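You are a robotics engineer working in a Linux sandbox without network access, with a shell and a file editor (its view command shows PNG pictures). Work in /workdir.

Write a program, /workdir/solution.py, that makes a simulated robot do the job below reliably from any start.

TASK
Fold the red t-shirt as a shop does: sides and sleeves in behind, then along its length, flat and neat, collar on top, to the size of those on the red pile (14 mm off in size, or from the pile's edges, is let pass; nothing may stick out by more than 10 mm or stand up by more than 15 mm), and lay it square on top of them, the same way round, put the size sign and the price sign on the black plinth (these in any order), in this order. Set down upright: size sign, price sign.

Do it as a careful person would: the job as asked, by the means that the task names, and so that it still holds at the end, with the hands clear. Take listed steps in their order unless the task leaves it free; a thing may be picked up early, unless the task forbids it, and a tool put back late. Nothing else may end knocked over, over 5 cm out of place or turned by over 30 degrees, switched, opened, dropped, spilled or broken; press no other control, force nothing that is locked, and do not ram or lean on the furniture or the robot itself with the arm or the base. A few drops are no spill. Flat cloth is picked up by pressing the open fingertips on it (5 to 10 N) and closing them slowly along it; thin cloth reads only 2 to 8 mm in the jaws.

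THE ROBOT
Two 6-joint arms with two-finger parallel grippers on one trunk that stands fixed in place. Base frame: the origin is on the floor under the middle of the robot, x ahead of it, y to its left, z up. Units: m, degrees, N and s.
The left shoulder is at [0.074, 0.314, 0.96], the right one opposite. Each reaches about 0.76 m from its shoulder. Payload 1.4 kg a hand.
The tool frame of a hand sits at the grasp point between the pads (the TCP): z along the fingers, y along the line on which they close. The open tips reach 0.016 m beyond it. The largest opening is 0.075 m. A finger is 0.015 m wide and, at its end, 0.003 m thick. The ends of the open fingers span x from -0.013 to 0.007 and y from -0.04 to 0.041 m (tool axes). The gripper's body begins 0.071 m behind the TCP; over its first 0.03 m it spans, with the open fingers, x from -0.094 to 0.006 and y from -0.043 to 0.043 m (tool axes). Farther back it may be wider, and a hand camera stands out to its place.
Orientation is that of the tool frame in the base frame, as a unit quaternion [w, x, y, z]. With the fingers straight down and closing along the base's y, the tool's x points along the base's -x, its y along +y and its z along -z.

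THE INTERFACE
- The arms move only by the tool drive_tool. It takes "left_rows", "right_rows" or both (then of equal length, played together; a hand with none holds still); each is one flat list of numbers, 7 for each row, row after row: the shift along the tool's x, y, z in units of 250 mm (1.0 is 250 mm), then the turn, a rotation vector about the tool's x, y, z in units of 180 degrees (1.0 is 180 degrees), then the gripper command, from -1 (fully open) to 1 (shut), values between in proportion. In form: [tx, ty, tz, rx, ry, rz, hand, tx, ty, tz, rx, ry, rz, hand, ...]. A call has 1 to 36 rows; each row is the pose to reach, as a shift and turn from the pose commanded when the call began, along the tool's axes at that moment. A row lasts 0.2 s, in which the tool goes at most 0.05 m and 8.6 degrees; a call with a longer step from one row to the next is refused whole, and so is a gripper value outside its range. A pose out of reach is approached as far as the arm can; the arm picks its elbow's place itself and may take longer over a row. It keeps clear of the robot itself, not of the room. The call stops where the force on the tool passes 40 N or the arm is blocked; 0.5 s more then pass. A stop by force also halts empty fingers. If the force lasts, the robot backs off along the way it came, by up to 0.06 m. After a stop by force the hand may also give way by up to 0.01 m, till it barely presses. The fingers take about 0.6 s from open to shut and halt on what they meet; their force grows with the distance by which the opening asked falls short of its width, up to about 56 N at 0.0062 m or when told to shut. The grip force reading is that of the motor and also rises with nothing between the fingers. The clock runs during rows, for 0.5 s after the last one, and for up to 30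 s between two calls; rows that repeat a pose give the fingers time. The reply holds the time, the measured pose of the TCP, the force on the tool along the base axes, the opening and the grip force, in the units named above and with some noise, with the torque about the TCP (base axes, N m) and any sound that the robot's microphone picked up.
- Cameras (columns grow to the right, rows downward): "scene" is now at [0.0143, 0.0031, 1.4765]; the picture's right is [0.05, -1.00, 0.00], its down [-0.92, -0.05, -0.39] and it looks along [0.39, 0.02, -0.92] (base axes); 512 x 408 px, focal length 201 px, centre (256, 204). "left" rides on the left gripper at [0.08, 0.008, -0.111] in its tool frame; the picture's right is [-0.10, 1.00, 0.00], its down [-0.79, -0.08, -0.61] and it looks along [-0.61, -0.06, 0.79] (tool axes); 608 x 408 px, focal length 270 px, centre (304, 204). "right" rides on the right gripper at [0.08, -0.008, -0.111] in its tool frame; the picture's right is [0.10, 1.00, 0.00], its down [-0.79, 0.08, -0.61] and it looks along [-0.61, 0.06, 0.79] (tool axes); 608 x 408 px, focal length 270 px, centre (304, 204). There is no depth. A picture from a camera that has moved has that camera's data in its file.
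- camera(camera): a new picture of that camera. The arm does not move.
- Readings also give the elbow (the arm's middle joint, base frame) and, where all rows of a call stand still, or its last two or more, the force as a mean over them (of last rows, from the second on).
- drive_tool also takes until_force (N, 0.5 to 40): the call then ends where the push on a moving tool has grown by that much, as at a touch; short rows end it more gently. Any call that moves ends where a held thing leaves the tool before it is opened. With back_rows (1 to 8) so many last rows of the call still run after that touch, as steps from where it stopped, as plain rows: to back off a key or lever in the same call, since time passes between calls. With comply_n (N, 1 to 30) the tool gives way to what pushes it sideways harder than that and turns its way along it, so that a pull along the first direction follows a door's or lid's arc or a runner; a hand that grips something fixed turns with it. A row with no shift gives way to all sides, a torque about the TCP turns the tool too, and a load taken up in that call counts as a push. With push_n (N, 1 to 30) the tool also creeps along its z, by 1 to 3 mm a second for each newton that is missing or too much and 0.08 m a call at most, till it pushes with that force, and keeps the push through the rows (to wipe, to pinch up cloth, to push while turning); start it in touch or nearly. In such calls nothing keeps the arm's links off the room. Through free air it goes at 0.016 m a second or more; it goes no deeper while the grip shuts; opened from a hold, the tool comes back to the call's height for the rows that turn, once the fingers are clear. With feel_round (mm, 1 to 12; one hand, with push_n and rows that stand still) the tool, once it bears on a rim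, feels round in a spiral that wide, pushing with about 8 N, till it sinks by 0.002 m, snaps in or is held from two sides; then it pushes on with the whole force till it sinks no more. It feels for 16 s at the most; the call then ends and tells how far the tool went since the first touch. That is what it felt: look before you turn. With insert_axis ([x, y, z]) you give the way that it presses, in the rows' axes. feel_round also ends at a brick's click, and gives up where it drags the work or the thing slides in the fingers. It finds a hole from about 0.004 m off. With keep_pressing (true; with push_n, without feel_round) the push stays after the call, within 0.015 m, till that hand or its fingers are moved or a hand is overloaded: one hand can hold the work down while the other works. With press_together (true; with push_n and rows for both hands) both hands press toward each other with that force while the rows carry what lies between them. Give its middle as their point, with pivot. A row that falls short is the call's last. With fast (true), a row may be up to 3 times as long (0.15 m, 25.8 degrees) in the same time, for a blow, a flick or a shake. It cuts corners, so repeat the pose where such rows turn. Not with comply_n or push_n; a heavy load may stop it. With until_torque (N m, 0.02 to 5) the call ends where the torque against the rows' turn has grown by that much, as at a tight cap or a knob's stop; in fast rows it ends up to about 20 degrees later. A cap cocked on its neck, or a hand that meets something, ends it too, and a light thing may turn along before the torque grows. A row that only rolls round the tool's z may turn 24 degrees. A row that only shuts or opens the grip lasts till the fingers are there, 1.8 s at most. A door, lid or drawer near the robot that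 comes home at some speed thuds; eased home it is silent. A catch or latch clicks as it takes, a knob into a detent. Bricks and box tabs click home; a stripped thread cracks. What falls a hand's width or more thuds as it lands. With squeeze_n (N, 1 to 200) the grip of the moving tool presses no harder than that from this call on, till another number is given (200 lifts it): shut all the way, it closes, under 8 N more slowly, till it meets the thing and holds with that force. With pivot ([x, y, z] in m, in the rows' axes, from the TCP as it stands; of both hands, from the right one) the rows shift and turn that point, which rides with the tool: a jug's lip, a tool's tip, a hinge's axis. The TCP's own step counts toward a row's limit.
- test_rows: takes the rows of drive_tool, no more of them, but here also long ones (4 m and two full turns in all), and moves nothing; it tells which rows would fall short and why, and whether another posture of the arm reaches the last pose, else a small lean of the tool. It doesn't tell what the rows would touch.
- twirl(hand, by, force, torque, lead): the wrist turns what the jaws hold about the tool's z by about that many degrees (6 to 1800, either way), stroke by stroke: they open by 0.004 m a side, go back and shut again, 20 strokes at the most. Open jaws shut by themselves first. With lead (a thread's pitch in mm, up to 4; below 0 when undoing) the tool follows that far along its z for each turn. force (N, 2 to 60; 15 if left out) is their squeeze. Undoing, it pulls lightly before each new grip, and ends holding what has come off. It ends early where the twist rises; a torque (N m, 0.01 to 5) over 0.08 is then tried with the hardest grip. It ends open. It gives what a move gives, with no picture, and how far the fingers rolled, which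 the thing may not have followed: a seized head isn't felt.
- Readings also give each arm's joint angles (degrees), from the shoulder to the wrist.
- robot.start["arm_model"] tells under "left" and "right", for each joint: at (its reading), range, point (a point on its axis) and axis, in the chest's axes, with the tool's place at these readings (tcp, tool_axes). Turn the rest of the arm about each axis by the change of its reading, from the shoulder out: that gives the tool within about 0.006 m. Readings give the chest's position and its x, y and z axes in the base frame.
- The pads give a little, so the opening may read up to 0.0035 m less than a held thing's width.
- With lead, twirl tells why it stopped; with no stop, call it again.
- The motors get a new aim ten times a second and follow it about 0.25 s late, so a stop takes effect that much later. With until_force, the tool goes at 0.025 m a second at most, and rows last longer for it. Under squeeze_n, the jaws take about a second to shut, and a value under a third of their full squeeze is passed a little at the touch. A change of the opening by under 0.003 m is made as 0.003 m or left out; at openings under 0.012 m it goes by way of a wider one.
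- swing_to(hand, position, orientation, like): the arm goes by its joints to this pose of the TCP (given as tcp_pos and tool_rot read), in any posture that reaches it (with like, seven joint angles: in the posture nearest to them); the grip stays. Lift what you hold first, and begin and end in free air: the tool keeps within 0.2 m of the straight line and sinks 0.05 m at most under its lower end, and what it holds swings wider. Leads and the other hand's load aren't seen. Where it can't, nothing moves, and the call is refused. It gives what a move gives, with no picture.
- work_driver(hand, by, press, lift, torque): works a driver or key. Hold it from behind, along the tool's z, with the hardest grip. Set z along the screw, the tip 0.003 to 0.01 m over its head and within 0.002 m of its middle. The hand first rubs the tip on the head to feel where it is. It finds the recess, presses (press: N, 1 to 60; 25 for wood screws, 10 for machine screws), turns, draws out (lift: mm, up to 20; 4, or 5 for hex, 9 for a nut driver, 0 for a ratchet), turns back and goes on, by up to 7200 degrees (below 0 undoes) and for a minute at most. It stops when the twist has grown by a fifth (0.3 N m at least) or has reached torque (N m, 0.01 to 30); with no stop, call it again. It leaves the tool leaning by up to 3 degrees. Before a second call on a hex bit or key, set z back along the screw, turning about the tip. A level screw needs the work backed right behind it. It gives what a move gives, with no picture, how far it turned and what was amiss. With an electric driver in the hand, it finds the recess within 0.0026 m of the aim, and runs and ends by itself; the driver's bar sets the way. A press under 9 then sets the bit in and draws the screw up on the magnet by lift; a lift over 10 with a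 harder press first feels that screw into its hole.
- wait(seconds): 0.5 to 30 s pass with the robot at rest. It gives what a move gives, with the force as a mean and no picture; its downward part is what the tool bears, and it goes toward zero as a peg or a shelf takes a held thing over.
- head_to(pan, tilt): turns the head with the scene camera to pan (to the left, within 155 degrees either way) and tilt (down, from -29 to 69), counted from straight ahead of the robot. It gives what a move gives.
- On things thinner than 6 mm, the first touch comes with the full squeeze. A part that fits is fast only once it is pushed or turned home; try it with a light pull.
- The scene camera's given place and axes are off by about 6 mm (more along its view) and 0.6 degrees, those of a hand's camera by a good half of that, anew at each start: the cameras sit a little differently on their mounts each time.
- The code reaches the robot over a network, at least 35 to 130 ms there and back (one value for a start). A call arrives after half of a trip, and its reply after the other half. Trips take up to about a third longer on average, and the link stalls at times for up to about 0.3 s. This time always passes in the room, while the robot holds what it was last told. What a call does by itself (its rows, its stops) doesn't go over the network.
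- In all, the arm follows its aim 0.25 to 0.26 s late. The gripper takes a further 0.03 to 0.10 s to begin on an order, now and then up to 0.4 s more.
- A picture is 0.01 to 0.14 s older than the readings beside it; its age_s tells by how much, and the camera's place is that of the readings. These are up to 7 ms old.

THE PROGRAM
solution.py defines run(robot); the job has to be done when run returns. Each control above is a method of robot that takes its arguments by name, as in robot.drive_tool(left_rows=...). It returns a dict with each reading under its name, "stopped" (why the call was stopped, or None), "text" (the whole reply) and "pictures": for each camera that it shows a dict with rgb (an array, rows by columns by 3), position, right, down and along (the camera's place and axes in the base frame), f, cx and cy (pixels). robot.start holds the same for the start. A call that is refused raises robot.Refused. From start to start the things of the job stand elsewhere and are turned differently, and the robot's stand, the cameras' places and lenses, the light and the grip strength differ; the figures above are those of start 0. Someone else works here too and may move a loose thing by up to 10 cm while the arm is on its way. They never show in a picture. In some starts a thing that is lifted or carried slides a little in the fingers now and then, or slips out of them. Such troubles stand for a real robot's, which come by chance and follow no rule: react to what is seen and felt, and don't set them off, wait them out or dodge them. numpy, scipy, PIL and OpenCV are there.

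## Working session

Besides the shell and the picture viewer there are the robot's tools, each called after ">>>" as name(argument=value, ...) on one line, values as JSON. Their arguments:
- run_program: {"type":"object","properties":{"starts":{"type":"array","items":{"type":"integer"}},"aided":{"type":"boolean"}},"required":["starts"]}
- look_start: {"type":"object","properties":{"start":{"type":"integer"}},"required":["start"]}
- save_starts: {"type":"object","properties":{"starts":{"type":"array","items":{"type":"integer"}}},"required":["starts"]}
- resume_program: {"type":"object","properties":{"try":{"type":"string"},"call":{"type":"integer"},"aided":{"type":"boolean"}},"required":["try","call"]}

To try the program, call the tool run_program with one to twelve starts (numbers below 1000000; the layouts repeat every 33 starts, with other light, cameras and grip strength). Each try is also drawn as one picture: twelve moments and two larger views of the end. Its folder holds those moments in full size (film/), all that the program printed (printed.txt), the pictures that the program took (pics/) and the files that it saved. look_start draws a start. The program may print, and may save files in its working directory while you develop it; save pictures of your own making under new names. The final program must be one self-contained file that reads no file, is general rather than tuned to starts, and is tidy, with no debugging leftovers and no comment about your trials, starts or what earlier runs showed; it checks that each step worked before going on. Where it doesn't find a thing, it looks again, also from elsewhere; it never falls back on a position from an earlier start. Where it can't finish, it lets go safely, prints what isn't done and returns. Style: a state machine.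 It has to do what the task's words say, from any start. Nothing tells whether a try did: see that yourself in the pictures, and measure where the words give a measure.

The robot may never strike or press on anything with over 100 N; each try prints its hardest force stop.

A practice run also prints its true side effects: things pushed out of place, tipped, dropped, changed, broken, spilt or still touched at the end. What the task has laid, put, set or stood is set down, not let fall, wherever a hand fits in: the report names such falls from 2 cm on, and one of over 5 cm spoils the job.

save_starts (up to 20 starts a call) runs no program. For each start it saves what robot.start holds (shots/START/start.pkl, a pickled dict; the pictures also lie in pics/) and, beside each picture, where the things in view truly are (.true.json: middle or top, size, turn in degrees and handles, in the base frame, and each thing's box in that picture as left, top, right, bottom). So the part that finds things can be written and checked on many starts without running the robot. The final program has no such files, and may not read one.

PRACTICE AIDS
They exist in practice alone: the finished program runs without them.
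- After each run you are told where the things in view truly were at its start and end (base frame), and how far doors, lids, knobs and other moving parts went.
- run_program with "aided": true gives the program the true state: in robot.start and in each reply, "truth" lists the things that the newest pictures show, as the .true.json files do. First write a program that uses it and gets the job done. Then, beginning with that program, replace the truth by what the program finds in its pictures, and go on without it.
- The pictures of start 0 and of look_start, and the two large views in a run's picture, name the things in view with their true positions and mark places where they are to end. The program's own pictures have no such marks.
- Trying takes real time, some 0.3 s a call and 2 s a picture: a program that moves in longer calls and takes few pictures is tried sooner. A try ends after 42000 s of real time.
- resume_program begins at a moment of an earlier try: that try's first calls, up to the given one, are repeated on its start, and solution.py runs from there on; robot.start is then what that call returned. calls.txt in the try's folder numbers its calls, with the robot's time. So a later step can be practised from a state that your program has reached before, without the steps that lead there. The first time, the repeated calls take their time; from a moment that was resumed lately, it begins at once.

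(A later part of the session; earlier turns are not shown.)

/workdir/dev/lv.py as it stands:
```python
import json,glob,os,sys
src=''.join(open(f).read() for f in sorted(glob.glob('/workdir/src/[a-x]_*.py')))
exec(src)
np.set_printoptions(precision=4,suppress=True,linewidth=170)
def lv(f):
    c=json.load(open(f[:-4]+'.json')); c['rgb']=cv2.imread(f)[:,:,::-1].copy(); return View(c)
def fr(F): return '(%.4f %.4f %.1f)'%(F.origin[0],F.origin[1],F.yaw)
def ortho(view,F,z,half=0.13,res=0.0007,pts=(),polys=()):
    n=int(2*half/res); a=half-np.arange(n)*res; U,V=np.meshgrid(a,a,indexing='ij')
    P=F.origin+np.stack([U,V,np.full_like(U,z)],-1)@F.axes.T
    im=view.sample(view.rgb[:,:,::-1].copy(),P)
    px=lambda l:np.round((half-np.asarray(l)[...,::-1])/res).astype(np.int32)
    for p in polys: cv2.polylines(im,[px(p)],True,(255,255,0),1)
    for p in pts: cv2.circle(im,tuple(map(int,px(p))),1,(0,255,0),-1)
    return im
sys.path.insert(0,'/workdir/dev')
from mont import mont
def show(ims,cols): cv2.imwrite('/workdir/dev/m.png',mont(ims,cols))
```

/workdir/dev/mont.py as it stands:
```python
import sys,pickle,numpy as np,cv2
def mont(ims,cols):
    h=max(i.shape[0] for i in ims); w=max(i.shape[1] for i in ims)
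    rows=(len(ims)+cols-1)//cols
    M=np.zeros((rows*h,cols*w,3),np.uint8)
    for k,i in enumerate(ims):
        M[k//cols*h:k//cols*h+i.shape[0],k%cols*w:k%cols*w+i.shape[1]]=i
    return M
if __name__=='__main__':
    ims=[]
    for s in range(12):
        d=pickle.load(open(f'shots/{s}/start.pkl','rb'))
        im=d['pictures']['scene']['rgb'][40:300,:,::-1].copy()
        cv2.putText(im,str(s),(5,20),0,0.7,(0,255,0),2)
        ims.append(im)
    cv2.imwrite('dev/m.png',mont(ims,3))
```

>>> run_program(starts=[30000,30003,30006,30009,30012,30015,30018,30021,30024,30027,30030,30032])

```text
start 30000: the program ran to its end; ended at 562 s after 284 calls; force stops 0; side effects: none; picture: runs/097_start30000/film.png
truly, at the start (base frame, m): red t-shirt middle [0.45, 0.018, 0.742], its own corners (two of the hem, then the upper outer ends) [[0.262, -0.109, 0.742], [0.274, 0.16, 0.745], [0.546, 0.223, 0.743], [0.528, -0.195, 0.743]], the middle of its top edge [0.61, 0.011, 0.742], 100% lying open; size sign middle [0.301, 0.262, 0.761], turned 51.0 degrees; black plinth top [0.315, -0.39, 0.755], turned -90.0 degrees; price sign middle [0.414, 0.347, 0.761], turned 16.0 degrees; folded red t-shirt middle [0.567, -0.352, 0.77], turned -86.0 degrees; folded red t-shirt middle [0.566, -0.347, 0.75], turned -88.0 degrees
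truly, at the end (base frame, m): red t-shirt middle [0.578, -0.344, 0.791], its own corners (two of the hem, then the upper outer ends) [[0.636, -0.319, 0.789], [0.638, -0.371, 0.789], [0.611, -0.308, 0.794], [0.603, -0.388, 0.79]], the middle of its top edge [0.67, -0.342, 0.773], 30% lying open; size sign middle [0.318, -0.348, 0.776], turned -89.0 degrees; black plinth top [0.315, -0.39, 0.755], turned -90.0 degrees; price sign middle [0.32, -0.435, 0.776], turned -89.0 degrees
The job is done.

start 30003: the program ran to its end; ended at 620 s after 308 calls; force stops 0; side effects: none; picture: runs/097_start30003/film.png
truly, at the start (base frame, m): red t-shirt middle [0.447, -0.099, 0.742], its own corners (two of the hem, then the upper outer ends) [[0.254, -0.215, 0.742], [0.279, 0.053, 0.745], [0.555, 0.101, 0.743], [0.515, -0.315, 0.743]], the middle of its top edge [0.608, -0.114, 0.742], 100% lying open; size sign middle [0.339, 0.141, 0.761], turned 160.0 degrees; black plinth top [0.315, -0.44, 0.755], turned -90.0 degrees; price sign middle [0.385, 0.23, 0.761], turned 163.0 degrees; folded red t-shirt middle [0.579, -0.403, 0.77], turned -81.0 degrees
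truly, at the end (base frame, m): red t-shirt middle [0.554, -0.403, 0.79], its own corners (two of the hem, then the upper outer ends) [[0.622, -0.383, 0.791], [0.627, -0.437, 0.789], [0.56, -0.363, 0.794], [0.578, -0.442, 0.789]], the middle of its top edge [0.643, -0.393, 0.782], 29% lying open; size sign middle [0.317, -0.396, 0.776], turned 90.0 degrees; black plinth top [0.315, -0.44, 0.755], turned -90.0 degrees; price sign middle [0.317, -0.482, 0.776], turned 90.0 degrees
The job is done.

start 30006: the program ran to its end; ended at 615 s after 298 calls; force stops 0; side effects: none; picture: runs/097_start30006/film.png
truly, at the start (base frame, m): red t-shirt middle [0.483, -0.062, 0.742], its own corners (two of the hem, then the upper outer ends) [[0.304, -0.202, 0.742], [0.297, 0.067, 0.745], [0.564, 0.149, 0.743], [0.576, -0.269, 0.743]], the middle of its top edge [0.643, -0.057, 0.742], 100% lying open; size sign middle [0.389, 0.121, 0.761], turned -124.0 degrees; black plinth top [0.365, -0.44, 0.755], turned -90.0 degrees; price sign middle [0.585, 0.33, 0.761], turned -101.0 degrees; folded red t-shirt middle [0.56, -0.39, 0.77], turned -73.0 degrees; folded red t-shirt middle [0.557, -0.383, 0.75], turned -76.0 degrees
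truly, at the end (base frame, m): red t-shirt middle [0.547, -0.391, 0.791], its own corners (two of the hem, then the upper outer ends) [[0.604, -0.385, 0.789], [0.622, -0.421, 0.79], [0.554, -0.337, 0.796], [0.588, -0.429, 0.789]], the middle of its top edge [0.635, -0.383, 0.782], 28% lying open; size sign middle [0.358, -0.4, 0.776], turned 89.0 degrees; black plinth top [0.365, -0.44, 0.755], turned -90.0 degrees; price sign middle [0.358, -0.485, 0.776], turned -90.0 degrees
The job is done.

start 30009: the program ran to its end; ended at 589 s after 278 calls; force stops 0; side effects: none; picture: runs/097_start30009/film.png
truly, at the start (base frame, m): red t-shirt middle [0.472, 0.08, 0.742], its own corners (two of the hem, then the upper outer ends) [[0.332, -0.098, 0.742], [0.261, 0.162, 0.745], [0.502, 0.305, 0.743], [0.612, -0.099, 0.743]], the middle of its top edge [0.628, 0.122, 0.742], 100% lying open; size sign middle [0.324, 0.356, 0.761], turned -120.0 degrees; black plinth top [0.315, -0.29, 0.755], turned -90.0 degrees; price sign middle [0.452, 0.443, 0.761], turned -40.0 degrees; folded red t-shirt middle [0.466, -0.319, 0.77], turned -82.0 degrees; folded red t-shirt middle [0.464, -0.312, 0.75], turned -85.0 degrees
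truly, at the end (base frame, m): red t-shirt middle [0.457, -0.312, 0.791], its own corners (two of the hem, then the upper outer ends) [[0.526, -0.298, 0.791], [0.522, -0.339, 0.79], [0.472, -0.271, 0.794], [0.456, -0.346, 0.787]], the middle of its top edge [0.545, -0.313, 0.782], 28% lying open; size sign middle [0.316, -0.333, 0.776], turned 90.0 degrees; black plinth top [0.315, -0.29, 0.755], turned -90.0 degrees; price sign middle [0.315, -0.247, 0.776], turned -89.0 degrees; folded red t-shirt middle [0.468, -0.313, 0.77], turned -91.0 degrees; folded red t-shirt middle [0.466, -0.314, 0.75], turned -90.0 degrees
The job is done.

start 30012: the program ran to its end; ended at 591 s after 301 calls; force stops 0; side effects: none; picture: runs/097_start30012/film.png
truly, at the start (base frame, m): red t-shirt middle [0.465, 0.016, 0.742], its own corners (two of the hem, then the upper outer ends) [[0.294, -0.133, 0.742], [0.272, 0.136, 0.745], [0.535, 0.232, 0.743], [0.569, -0.185, 0.743]], the middle of its top edge [0.625, 0.029, 0.742], 100% lying open; size sign middle [0.387, 0.221, 0.761], turned -12.0 degrees; black plinth top [0.315, -0.34, 0.755], turned -90.0 degrees; price sign middle [0.313, 0.262, 0.761], turned 66.0 degrees; folded red t-shirt middle [0.455, -0.413, 0.77], turned -98.0 degrees
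truly, at the end (base frame, m): red t-shirt middle [0.449, -0.413, 0.791], its own corners (two of the hem, then the upper outer ends) [[0.51, -0.412, 0.79], [0.505, -0.446, 0.79], [0.477, -0.374, 0.794], [0.458, -0.449, 0.789]], the middle of its top edge [0.535, -0.437, 0.782], 29% lying open; size sign middle [0.314, -0.302, 0.776], turned -88.0 degrees; black plinth top [0.315, -0.34, 0.755], turned -90.0 degrees; price sign middle [0.317, -0.385, 0.776], turned 92.0 degrees; folded red t-shirt middle [0.463, -0.416, 0.77], turned -103.0 degrees; folded red t-shirt middle [0.459, -0.426, 0.75], turned -101.0 degrees
The job is done.

start 30015: the program ran to its end; ended at 677 s after 326 calls; force stops 0; side effects: none; picture: runs/097_start30015/film.png
truly, at the start (base frame, m): red t-shirt middle [0.509, -0.09, 0.742], its own corners (two of the hem, then the upper outer ends) [[0.317, -0.212, 0.742], [0.337, 0.057, 0.745], [0.611, 0.112, 0.743], [0.581, -0.305, 0.743]], the middle of its top edge [0.669, -0.102, 0.742], 100% lying open; size sign middle [0.367, 0.215, 0.761], turned 1.0 degrees; black plinth top [0.365, -0.44, 0.755], turned -90.0 degrees; price sign middle [0.372, 0.287, 0.761], turned 145.0 degrees; folded red t-shirt middle [0.52, -0.454, 0.77], turned -72.0 degrees
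truly, at the end (base frame, m): red t-shirt middle [0.505, -0.454, 0.791], its own corners (two of the hem, then the upper outer ends) [[0.563, -0.448, 0.79], [0.565, -0.477, 0.789], [0.523, -0.403, 0.794], [0.504, -0.467, 0.785]], the middle of its top edge [0.593, -0.454, 0.782], 29% lying open; size sign middle [0.349, -0.397, 0.776], turned -92.0 degrees; black plinth top [0.365, -0.44, 0.755], turned -90.0 degrees; price sign middle [0.358, -0.479, 0.776], turned 89.0 degrees; folded red t-shirt middle [0.513, -0.455, 0.77], turned -85.0 degrees; folded red t-shirt middle [0.512, -0.45, 0.75], turned -82.0 degrees
The job is done.

start 30018: the program ran to its end; ended at 361 s after 205 calls; force stops 0; side effects: none; picture: runs/097_start30018/film.png
truly, at the start (base frame, m): red t-shirt middle [0.547, -0.03, 0.742], its own corners (two of the hem, then the upper outer ends) [[0.382, -0.186, 0.742], [0.349, 0.081, 0.745], [0.608, 0.189, 0.743], [0.659, -0.226, 0.743]], the middle of its top edge [0.706, -0.01, 0.742], 100% lying open; size sign middle [0.392, 0.349, 0.761], turned -58.0 degrees; black plinth top [0.365, -0.39, 0.755], turned -90.0 degrees; price sign middle [0.339, 0.271, 0.761], turned 123.0 degrees
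truly, at the end (base frame, m): red t-shirt middle [0.446, -0.004, 0.752], its own corners (two of the hem, then the upper outer ends) [[0.587, -0.009, 0.749], [0.587, -0.05, 0.753], [0.395, 0.045, 0.776], [0.405, -0.038, 0.749]], the middle of its top edge [0.442, -0.018, 0.761], 36% lying open; size sign middle [0.392, 0.349, 0.761], turned -58.0 degrees; black plinth top [0.365, -0.39, 0.755], turned -90.0 degrees; price sign middle [0.429, 0.479, 0.761], turned -179.0 degrees; folded red t-shirt middle [0.546, -0.441, 0.77], turned -119.0 degrees
fold_length: the cloth did not come along
fold_length: the t-shirt does not have the shape that it should
fold_length: the t-shirt does not have the shape that it should
fold_length: the t-shirt does not have the shape that it should
Not done: folding the t-shirt, laying it on the pile, standing the signs on the plinth

start 30021: the program ran to its end; ended at 625 s after 294 calls; force stops 0; side effects: none; picture: runs/097_start30021/film.png
truly, at the start (base frame, m): red t-shirt middle [0.551, -0.027, 0.742], its own corners (two of the hem, then the upper outer ends) [[0.386, -0.182, 0.742], [0.354, 0.085, 0.745], [0.613, 0.191, 0.743], [0.662, -0.224, 0.743]], the middle of its top edge [0.71, -0.008, 0.742], 100% lying open; size sign middle [0.398, 0.301, 0.761], turned 91.0 degrees; black plinth top [0.365, -0.39, 0.755], turned -90.0 degrees; price sign middle [0.441, 0.371, 0.761], turned 8.0 degrees
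truly, at the end (base frame, m): red t-shirt middle [0.555, -0.369, 0.792], its own corners (two of the hem, then the upper outer ends) [[0.611, -0.336, 0.79], [0.626, -0.391, 0.791], [0.579, -0.329, 0.798], [0.549, -0.376, 0.785]], the middle of its top edge [0.64, -0.354, 0.782], 29% lying open; size sign middle [0.367, -0.347, 0.776], turned 93.0 degrees; black plinth top [0.365, -0.39, 0.755], turned -90.0 degrees; price sign middle [0.368, -0.434, 0.776], turned -86.0 degrees
The job is done.

start 30024: the program ran to its end; ended at 585 s after 291 calls; force stops 0; side effects: none; picture: runs/097_start30024/film.png
truly, at the start (base frame, m): red t-shirt middle [0.43, 0.1, 0.742], its own corners (two of the hem, then the upper outer ends) [[0.253, -0.042, 0.742], [0.242, 0.227, 0.745], [0.509, 0.312, 0.743], [0.526, -0.105, 0.743]], the middle of its top edge [0.59, 0.106, 0.742], 100% lying open; size sign middle [0.378, 0.377, 0.761], turned -127.0 degrees; black plinth top [0.315, -0.29, 0.755], turned -90.0 degrees; price sign middle [0.451, 0.371, 0.761], turned -50.0 degrees; folded red t-shirt middle [0.523, -0.279, 0.77], turned -107.0 degrees; folded red t-shirt middle [0.52, -0.282, 0.75], turned -109.0 degrees
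truly, at the end (base frame, m): red t-shirt middle [0.505, -0.262, 0.791], its own corners (two of the hem, then the upper outer ends) [[0.569, -0.248, 0.791], [0.569, -0.308, 0.79], [0.531, -0.222, 0.794], [0.512, -0.298, 0.787]], the middle of its top edge [0.585, -0.264, 0.782], 29% lying open; size sign middle [0.318, -0.251, 0.776], turned 90.0 degrees; black plinth top [0.315, -0.29, 0.755], turned -90.0 degrees; price sign middle [0.319, -0.336, 0.776], turned -90.0 degrees
The job is done.

start 30027: the program ran to its end; ended at 671 s after 324 calls; force stops 0; side effects: none; picture: runs/097_start30027/film.png
truly, at the start (base frame, m): red t-shirt middle [0.474, 0.036, 0.742], its own corners (two of the hem, then the upper outer ends) [[0.286, -0.092, 0.742], [0.297, 0.177, 0.745], [0.569, 0.241, 0.743], [0.553, -0.177, 0.743]], the middle of its top edge [0.634, 0.029, 0.742], 100% lying open; size sign middle [0.47, 0.286, 0.761], turned -9.0 degrees; black plinth top [0.365, -0.34, 0.755], turned -90.0 degrees; price sign middle [0.569, 0.391, 0.761], turned 51.0 degrees; folded red t-shirt middle [0.501, -0.436, 0.77], turned -89.0 degrees; folded red t-shirt middle [0.497, -0.433, 0.75], turned -91.0 degrees
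truly, at the end (base frame, m): red t-shirt middle [0.5, -0.449, 0.791], its own corners (two of the hem, then the upper outer ends) [[0.563, -0.444, 0.79], [0.563, -0.485, 0.79], [0.521, -0.396, 0.794], [0.521, -0.495, 0.789]], the middle of its top edge [0.589, -0.47, 0.782], 28% lying open; size sign middle [0.365, -0.39, 0.776], turned 86.0 degrees; black plinth top [0.365, -0.34, 0.755], turned -90.0 degrees; price sign middle [0.366, -0.305, 0.776], turned -89.0 degrees; folded red t-shirt middle [0.507, -0.443, 0.77], turned -97.0 degrees; folded red t-shirt middle [0.504, -0.449, 0.75], turned -96.0 degrees
The job is done.

start 30030: the program ran to its end; ended at 607 s after 302 calls; force stops 0; side effects: none; picture: runs/097_start30030/film.png
truly, at the start (base frame, m): red t-shirt middle [0.572, 0.029, 0.742], its own corners (two of the hem, then the upper outer ends) [[0.392, -0.109, 0.742], [0.387, 0.16, 0.745], [0.655, 0.24, 0.743], [0.663, -0.179, 0.743]], the middle of its top edge [0.732, 0.032, 0.742], 100% lying open; size sign middle [0.403, 0.256, 0.761], turned -17.0 degrees; black plinth top [0.415, -0.34, 0.755], turned -90.0 degrees; price sign middle [0.531, 0.432, 0.761], turned -111.0 degrees; folded red t-shirt middle [0.573, -0.278, 0.77], turned -105.0 degrees; folded red t-shirt middle [0.57, -0.282, 0.75], turned -108.0 degrees
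truly, at the end (base frame, m): red t-shirt middle [0.564, -0.265, 0.791], its own corners (two of the hem, then the upper outer ends) [[0.635, -0.271, 0.791], [0.615, -0.298, 0.793], [0.604, -0.242, 0.793], [0.54, -0.315, 0.792]], the middle of its top edge [0.64, -0.307, 0.782], 28% lying open; size sign middle [0.42, -0.386, 0.776], turned -89.0 degrees; black plinth top [0.415, -0.34, 0.755], turned -90.0 degrees; price sign middle [0.408, -0.301, 0.776], turned 90.0 degrees
The job is done.

start 30032: the program ran to its end; ended at 579 s after 276 calls; force stops 0; side effects: none; picture: runs/097_start30032/film.png
truly, at the start (base frame, m): red t-shirt middle [0.473, 0.026, 0.742], its own corners (two of the hem, then the upper outer ends) [[0.303, -0.124, 0.742], [0.279, 0.144, 0.745], [0.541, 0.242, 0.743], [0.579, -0.174, 0.743]], the middle of its top edge [0.633, 0.041, 0.742], 100% lying open; size sign middle [0.25, 0.457, 0.761], turned -86.0 degrees; black plinth top [0.265, -0.34, 0.755], turned -90.0 degrees; price sign middle [0.262, 0.312, 0.761], turned 153.0 degrees; folded red t-shirt middle [0.518, -0.334, 0.77], turned -97.0 degrees; folded red t-shirt middle [0.515, -0.337, 0.75], turned -99.0 degrees
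truly, at the end (base frame, m): red t-shirt middle [0.487, -0.325, 0.791], its own corners (two of the hem, then the upper outer ends) [[0.543, -0.329, 0.794], [0.553, -0.38, 0.789], [0.51, -0.28, 0.794], [0.493, -0.356, 0.785]], the middle of its top edge [0.573, -0.327, 0.782], 29% lying open; size sign middle [0.267, -0.296, 0.776], turned 89.0 degrees; black plinth top [0.265, -0.34, 0.755], turned -90.0 degrees; price sign middle [0.268, -0.381, 0.776], turned 88.0 degrees
The job is done.
```

```bash
cd /workdir && python3 dev/k1.py 097 && cp dev/m.png dev/m1.png && python3 dev/j1.py 097 && cp dev/m.png dev/m2.png
```

```text
30000 dz 6 far L 78 R 83 right -83
30003 dz 0 far L 80 R 72 right -82
30006 dz 8 far L 77 R 73 right -78
30009 dz -4 far L 78 R 82 right -83
30012 dz -8 far L 80 R 77 right -82
30015 dz 10 far L 80 R 80 right -78
30021 dz 4 far L 76 R 83 right -79
30024 dz 0 far L 84 R 82 right -83
30027 dz 4 far L 79 R 81 right -84
30030 dz -8 far L 87 R 75 right -81
30032 dz -12 far L 79 R 76 right -84
```

View /workdir/runs/097_start30018/film.png

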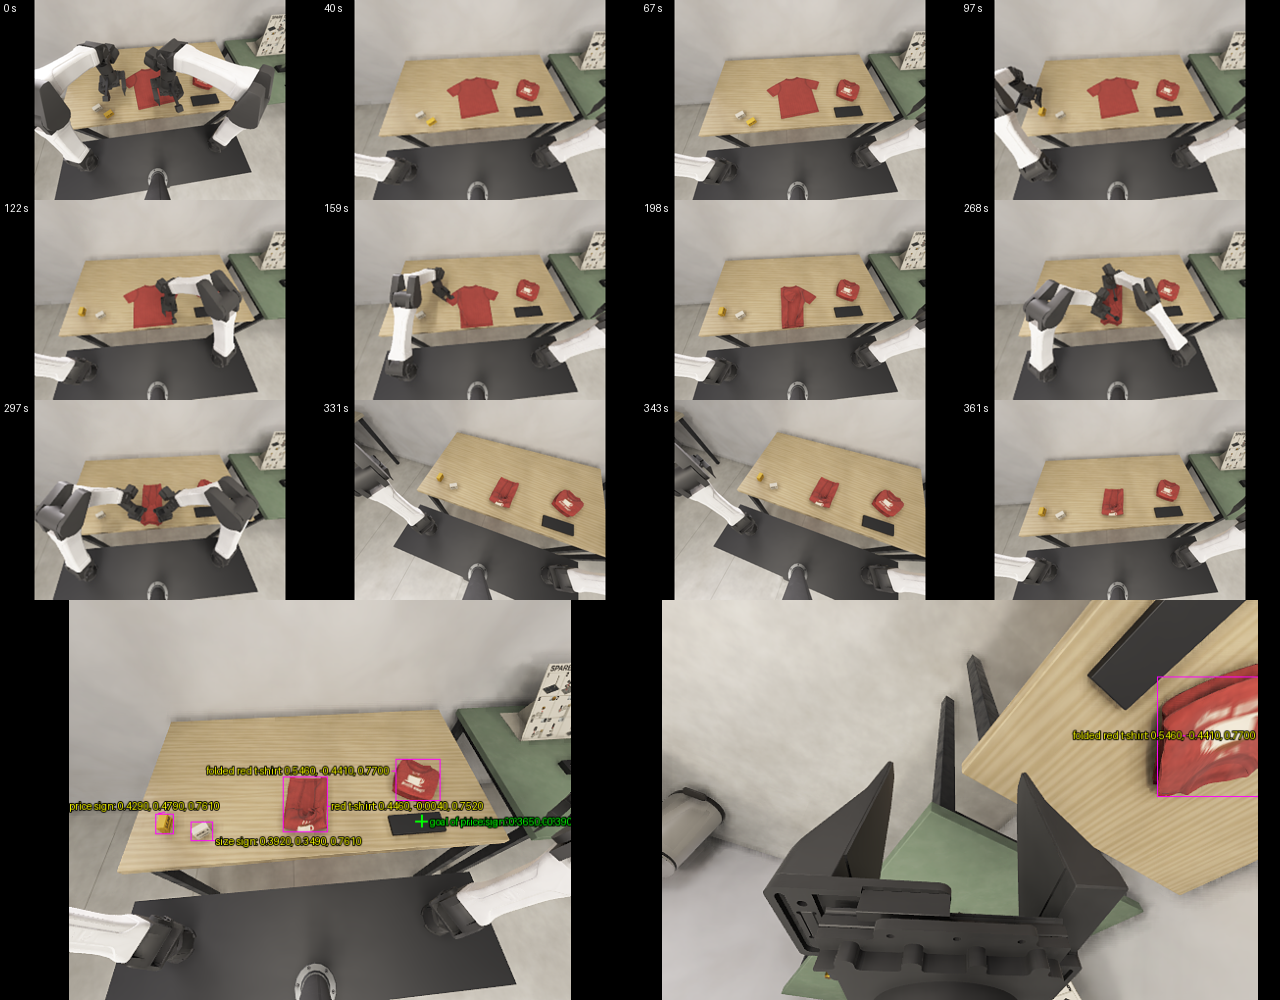

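```bash
cd /workdir && cat src/e_cloth.py
```

```text
# ---------------------------------------------------------------- handling cloth

PINCH_OPENING, PINCH_FORCE = 0.03, 10
SCOOP = 7.5  # the lean that puts the outer finger on the table while the inner one is on several layers
HOLDS_CLOTH = 0.001  # the jaws read more than this with cloth between them


def holding(arms, hands):
    return all(arms.width(hand) > HOLDS_CLOTH for hand in hands)


def pinch(arms, grips, opening=PINCH_OPENING, force=PINCH_FORCE):
    """Sets one fingertip on the cloth and one beside its edge, and draws the outer one to the inner one.

    Each hand's grip is a point on the edge, the direction into the cloth and the hand's attitude. If only one of two
    hands misses, the other keeps its hold while that one tries again, pressing harder.
    """
    middles = {hand: edge + inward * (opening / 2 - 0.004) for hand, (edge, inward, _) in grips.items()}
    for hand, (_, _, rot) in grips.items():
        arms.travel(hand, middles[hand] + 0.05 * UP, rot, opening)
    for height, speed in ((0.008, 0.08), (-0.001, 0.03)):
        arms.follow({hand: [(middles[hand] + height * UP, rot)] for hand, (_, _, rot) in grips.items()}, speed=speed)
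    arms.bear_down(list(grips), force)
    stages = [*np.arange(0.0055, 0.75 * opening, 0.0055) / opening, 1, 1]
    arms.play({hand: [(arms.aim[hand][0] + inward * opening / 2 * min(1.2 * shut + 0.1, 1), arms.aim[hand][1],
                       opening * (1 - shut)) for shut in stages] for hand, (_, inward, _) in grips.items()})
    missed = {hand: grip for hand, grip in grips.items() if not holding(arms, [hand])}
    if len(missed) == len(grips):
        raise Failed("the fingers did not catch the cloth")
    if missed:
        arms.rise(list(missed), 0.05, opening=opening)
        pinch(arms, missed, opening, 1.4 * force)


def carry(arms, paths, speed):
    if not arms.follow(paths, speed=speed) or not holding(arms, paths):
        raise Failed("the cloth did not come along")


def smooth_out(arms, hands, direction, height, stroke):
    """Lets go and brushes on over the cloth, which lays the pinched edge flat."""
    arms.shift({hand: UP * (height - arms.height(hand)) for hand in hands}, opening=PINCH_OPENING)
    for _ in range(2):
        arms.shift({hand: UP * np.clip(height - arms.height(hand), -0.004, 0.004) + direction * stroke / 2
                    for hand in hands}, speed=0.06)
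    arms.rise(hands, height + 0.07)


def press_and_drag(arms, holds, frames, opening=0.04, depth=0.003, above=0.025):
    """Presses the open fingertips on the cloth and slides it over the table through the frames.

    Each hand's hold is a place and a heading in those frames, and a lean to the side.
    """
    paths = {hand: [] for hand in holds}
    for frame, (hand, (u, v, heading, side)) in itertools.product(frames, holds.items()):
        tip = frame.at(u, v, -depth)
        rot = lean_to_reach(hand, tip + 0.01 * UP, attitude(frame.yaw + heading, 0, side), slack=0.018)
        paths[hand].append((tip + UP * abs(rot[2, 1]) * opening / 2, rot))

    def over_start(hand, height):
        tip, rot = paths[hand][0]
        return tip + height * UP, lean_to_reach(hand, tip + height * UP, rot, slack=0.016)

    for hand in sorted(holds, key=lambda hand: paths[hand][0][0][0]):
        if np.linalg.norm(arms.tip(hand)[0] - paths[hand][0][0]) > 0.15:
            arms.travel(hand, *over_start(hand, above + 0.045), opening)
    for height, speed in ((above + 0.045, 0.1), (above, 0.08), (0, 0.04)):
        arms.follow({hand: [over_start(hand, height)] for hand in holds}, speed=speed)
    if not (arms.follow({hand: path[1:] for hand, path in paths.items()}, speed=0.07) and arms.catch_up(holds)):
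        raise Failed("the hands were stopped while sliding the t-shirt")
    arms.rise(list(holds), above + 0.045)


# ---------------------------------------------------------------- the folds

CUFF_SLANT = bearing(CUFF_TOP - CUFF_LOW)
CORNER_FOLD = {"left": 0.08, "right": 0.069}  # how far from the shirt's middle the side folds are laid
SLEEVE_FOLD = {"left": 0.075, "right": 0.07}
CUFF_SHARE, SLEEVE_SHIFT = 0.7, (0.006, 0.018)
LENGTH_FOLD = 0.158  # how far from the hem the cross fold is laid
STRIP_LENGTH = STRIP[:, 0].max()
HEM_REACH = 0.6  # the farthest x to which the hands can bring the shoulders
LAY_GRIP, LAY_OPENING = (0.085, 0.053), 0.066  # where the package's edge is pinched, and the opening for it
LAY_SPREAD = LAY_GRIP[1] + 0.002  # keeps the cloth taut between the hands
LAY_ALLOWANCE = (0.005, -0.002)  # for the way that the cloth settles as it is laid down
LAY_TILT = {"left": 36, "right": 30}
HOLDS_PACKAGE = 0.0025

# The ways of the hands, ahead and up, that lift the package till it hangs and that lay it down again.
LIFT_PATH = ((-0.002, 0.02), (-0.007, 0.05), (-0.022, 0.082), (-0.04, 0.12), (-0.07, 0.155), (-0.11, 0.17))
LAY_PATH = ((-0.146, 0.167), (-0.137, 0.137), (-0.096, 0.106), (-0.05, 0.065), (-0.018, 0.034), (0, 0.018))
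BRUSH_PATH = ((0.051, PINCH_OPENING), (0.074, 0.07), (0.087, 0.04))  # ahead of the middle, and the opening
PATS = ((0.047, 0.05), (0.003, 0.058), (-0.048, 0.058), (-0.022, 0.05))


def flap_path(arms, hand, shirt, goal, top, headings, count):
    """The arc on which the hand turns a pinched flap over to the goal, given as for the shirt's left side."""
    sign = SIGN[hand]
    start = shirt.local(arms.tip(hand)[0]) * (1, sign)
    tilt, path = np.degrees(np.arccos(-arms.target(hand)[1][2, 2])), []
    for share in np.linspace(0, 1, count + 1)[1:]:
        over = (1 - np.cos(np.pi * share)) / 2
        u, v = start + (goal - start) * (share, over)
        tip = shirt.at(u, sign * v, top * np.sin(np.pi * share) + 0.017 * share)
        yaw = shirt.yaw + sign * np.interp(over, (0, 1), headings)
        tilt = max(tilt, least_tilt(hand, tip, yaw, 0.016 + 0.004 * share))
        path.append((tip, attitude(yaw, tilt)))
    return path


def fold_corner(arms, hand, shirt):
    """Turns the corner of the hem over, which begins the side fold."""
    sign, fold, rot = SIGN[hand], CORNER_FOLD[hand], attitude(shirt.yaw)
    inward = -sign * rot[:, 1]
    pinch(arms, {hand: (shirt.at(0.022, sign * HEM_CORNER[1]), inward, rot)})
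    u, v = shirt.local(arms.tip(hand)[0]) * (1, sign)
    carry(arms, {hand: flap_path(arms, hand, shirt, vec(u, 2 * fold - v), 0.6 * (v - fold), (0, 0), 8)}, 0.08)
    smooth_out(arms, (hand,), inward, 0.013, 0.03)


def find_sleeve(view, shirt, sign):
    """The frame in which the open shirt's outline fits one sleeve, which may have swung about its shoulder."""
    points = view.lift(view.cloth_edges(), CLOTH)
    u, v = (shirt.local(points) * (1, sign)).T
    points, shoulder = points[(u > 0.12) & (np.abs(v - 0.19) < 0.07)], SHOULDER * (1, sign)
    fits = [fit_outline(points, shirt.moved(*shoulder, sign * swing).moved(*-shoulder), SHIRT,
                        lambda local: (sign * local[:, 1] > 0.148) & (local[:, 0] > 0.18), (0.01, 0.005, 0.002))
            for swing in (0, 10, 20)]
    sleeve, count = max(fits, key=lambda fit: fit[1])
    if count < 25:
        raise Failed("the sleeve does not lie open")
    return sleeve


def fold_sleeve(arms, hand, shirt, sleeve):
    """Turns the sleeve and the rest of its side over."""
    sign, fold = SIGN[hand], SLEEVE_FOLD[hand]
    cuff = sleeve.at(*(CUFF_LOW + CUFF_SHARE * (CUFF_TOP - CUFF_LOW)) * (1, sign))
    far = np.linalg.norm((cuff - arm_base(hand))[:2])
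    yaw = sleeve.yaw + sign * (CUFF_SLANT - np.interp(far, (0.5, 0.56), (0, 20)))
    inward = -sign * attitude(yaw)[:, 1]
    tilt = max(least_tilt(hand, cuff + step, yaw) for step in (0.05 * UP, PINCH_OPENING * inward - 0.01 * UP))
    pinch(arms, {hand: (cuff, inward, attitude(yaw, tilt))})
    u, v = sleeve.local(arms.tip(hand)[0]) * (1, sign)
    headings = (sign * (yaw - shirt.yaw), -CUFF_SLANT)
    path = flap_path(arms, hand, shirt, vec(u, 2 * fold - v) + SLEEVE_SHIFT, 0.55 * (v - fold), headings, 12)
    carry(arms, {hand: path}, 0.1)
    smooth_out(arms, (hand,), -sign * path[-1][1][:, 1], 0.013 if hand == "left" else 0.016, 0.05)


def check_side(view, shirt, sign, length):
    """Makes sure that a side of the shirt lies folded in over this length from the hem."""
    u, v = (shirt.local(view.lift(view.cloth_edges(), FOLD_EDGE)) * (1, sign)).T
    v = v[(u > 0.008) & (u < length) & (v > 0.03) & (v < 0.16)]
    if len(v) < 3 or np.percentile(v, 90) > 0.118:
        raise Failed("the side did not stay folded")


def quarter_turn(arms, strip, goal):
    """Turns the strip to the left: half way to the goal, or from there to the goal."""
    start, end = strip.moved(STRIP_LENGTH / 2, 0), goal.moved(STRIP_LENGTH / 2, 0)
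    if end.yaw - start.yaw > 110:
        holds, end = {"left": (0.115, 0.02, -15, 0), "right": (-0.115, -0.045, -60, 0)}, start.towards(end, 0.5)
    else:
        holds = {"left": (0.115, -0.02, -122, -8), "right": (-0.11, -0.04, -165, 0)}
    press_and_drag(arms, holds, start.way_to(end))


def shoulder_corner(view, strip, sign):
    points = strip.local(view.lift(view.cloth_edges(), FOLD_EDGE)) * (1, sign)
    points = points[(np.abs(points - (0.32, 0.081)) < (0.06, 0.029)).all(1)]
    if len(points) < 5:
        raise Failed("a shoulder of the t-shirt is hidden")
    outward = points.sum(1)
    return strip.at(*points[outward > outward.max() - 0.003].mean(0) * (1, sign))


def fold_across(arms, view, strip):
    """Takes the strip, whose collar points at the robot, by the shoulders and lays them on the hem.

    Gives the frame of the package that this makes.
    """
    tilt, grips, yaws = 32, {}, {}
    for hand in HANDS:
        corner, yaw = shoulder_corner(view, strip, -SIGN[hand]), strip.yaw + SIGN[hand] * 58
        roll = Posture(hand, corner, attitude(yaw, tilt)).joints[5]
        yaw += roll - np.clip(roll, -105, 105)
        rot, yaws[hand] = attitude(yaw, tilt, SIGN[hand] * SCOOP), (yaw, strip.yaw + SIGN[hand] * 130)
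        inward = SIGN[hand] * rot[:, 1]
        grips[hand] = (corner + 0.002 * inward - 0.006 * turn("z", yaw)[:, 0], inward, rot)
    pinch(arms, grips, 0.034)
    held = {hand: strip.local(arms.tip(hand)[0]) - (0, SIGN[hand] * 0.004) for hand in HANDS}
    pull = strip.origin[0] - HEM_REACH
    if pull > 0.005:
        way = ((0.2 * pull, 0.012), (pull, 0.025))
        carry(arms, {hand: [(strip.at(u + back, v, z), grips[hand][2]) for back, z in way]
                     for hand, (u, v) in held.items()}, 0.08)
        strip = strip.moved(pull, 0)
    paths = {hand: [] for hand in HANDS}
    for over, (hand, (u, v)) in itertools.product((1 - np.cos(np.linspace(0, np.pi, 17)[1:])) / 2, held.items()):
        height = np.interp(over, (0, 0.03, 0.12, 0.85, 1), (0.02, 0.045, 0.075, 0.075, 0.03))
        tip = strip.at(u + 2 * (LENGTH_FOLD - u) * over, v, height)
        rot = attitude(np.interp(over, (0, 1), yaws[hand]), tilt)
        paths[hand].append((tip, lean_to_reach(hand, tip, rot, slack=0.016)))
    carry(arms, paths, 0.12)
    smooth_out(arms, HANDS, -strip.axes[:, 0], 0.027, 0.035)
    return strip.moved(LENGTH_FOLD - LENGTH / 2, 0, -180)


def shift_package(arms, hand, package, goal):
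    """Slides the package over the table, with the hand leaning ahead only, so that both fingers bear."""
    frames = [frame.moved(-0.008, 0) for frame in package.way_to(goal)]
    for tilt, heading in itertools.product(range(0, 46, 3), sorted(range(-90, 91, 10), key=abs)):
        if all(reachable(hand, frame.at(0, 0, 0.01), attitude(frame.yaw + heading, tilt), 0.02) for frame in frames):
            break
    else:
        raise Failed(f"the {hand} hand can't reach the folded t-shirt")
    path = [(frame.at(0, 0, -0.001), attitude(frame.yaw + heading, tilt)) for frame in frames]
    tip, rot = path[0]
    arms.travel(hand, tip + 0.08 * UP, lean_to_reach(hand, tip + 0.08 * UP, rot, slack=0.016), FULL_OPEN)
    for height, speed in ((0.035, 0.08), (0, 0.04)):
        arms.move(hand, tip + height * UP, rot, speed=speed)
    if not (arms.follow({hand: path[1:]}, speed=0.07) and arms.catch_up([hand])):
        raise Failed("the hand was stopped while sliding the t-shirt")
    arms.rise([hand], 0.08)


def lay_pose(hand, frame, u, v, z, scoop=0.0):
    """A hand's pose at its side of a folded shirt, closing along the shirt's length."""
    tip = frame.at(u, SIGN[hand] * v, z)
    rot = frame.axes @ turn("y", scoop) @ attitude(-90 * SIGN[hand], LAY_TILT[hand])
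    return tip, lean_to_reach(hand, tip, rot, most=65, slack=0.016)


def hem_left_behind(arms, hand, package):
    """Whether cloth hangs out ahead of the fingers, under them."""
    view = arms.look(hand)
    steps = np.array([[(ahead, 0, -down) for ahead in (0.015, 0.02, 0.025)] for down in (0.02, 0.03, 0.04)])
    return view.sample(view.red_mask().astype(np.float32), arms.tip(hand)[0] + steps @ package.axes.T).mean() > 0.4


def lift_package(arms, package, opening):
    """Takes the package by shoulders and hem and lifts it till it hangs. Gives the u at which each hand holds it."""
    u, v = LAY_GRIP
    pinch(arms, {hand: (package.at(u, SIGN[hand] * v), -package.axes[:, 0],
                        lay_pose(hand, package, u - opening / 2, v, 0.05, SCOOP)[1]) for hand in HANDS}, opening)
    held = {hand: package.local(arms.tip(hand)[0])[0] for hand in HANDS}
    paths = {hand: [lay_pose(hand, package, held[hand] + ahead, LAY_SPREAD, z, SCOOP * (z < 0.1))
                    for ahead, z in LIFT_PATH] for hand in HANDS}
    arms.follow({hand: path[:3] for hand, path in paths.items()}, speed=0.1)
    if any(arms.width(hand) < HOLDS_PACKAGE or hem_left_behind(arms, hand, package) for hand in HANDS):
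        arms.follow({hand: path[1::-1] for hand, path in paths.items()}, speed=0.1)
        smooth_out(arms, HANDS, package.axes[:, 0], 0.02, 0.04)
        raise Failed("the fingers did not catch all the layers")
    carry(arms, {hand: path[3:] for hand, path in paths.items()}, 0.1)
    return held


def lay_on_pile(arms, held, pile):
    """Hangs the package over the pile's near edge and lays it down from there."""
    paths = {hand: [lay_pose(hand, pile, u + ahead, LAY_SPREAD, PILE_TOP + z) for ahead, z in LAY_PATH]
             for hand, u in held.items()}
    carry(arms, {hand: path[:1] for hand, path in paths.items()}, 0.1)
    carry(arms, {hand: path[1:] for hand, path in paths.items()}, 0.08)
    brush_out(arms, pile)


def brush_out(arms, pile):
    """Lets go and draws the shoulders out between the fingers, which then open wide, lest they drag the cloth along."""
    arms.grip(HANDS, PINCH_OPENING, 2)
    for u, opening in BRUSH_PATH:
        ends = {hand: lay_pose(hand, pile, u, LAY_SPREAD, PILE_TOP + 0.024) for hand in HANDS}
        arms.follow({hand: [(tip + UP * abs(rot[2, 1]) * opening / 2, rot)] for hand, (tip, rot) in ends.items()},
                    opening, speed=0.05)
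    arms.rise(HANDS, PILE_TOP + 0.06)


def pat_down(arms, pile):
    """Presses the bulges out of the collar and the folds of the shirt on the pile."""
    arms.grip(HANDS, 0.046)
    for u, v in PATS:
        arms.follow({hand: [lay_pose(hand, pile, u, v, PILE_TOP + z) for z in (0.05, 0.004, 0.004, 0.05)]
                     for hand in HANDS}, speed=0.07)
    arms.rise(HANDS, PILE_TOP + 0.1)
```

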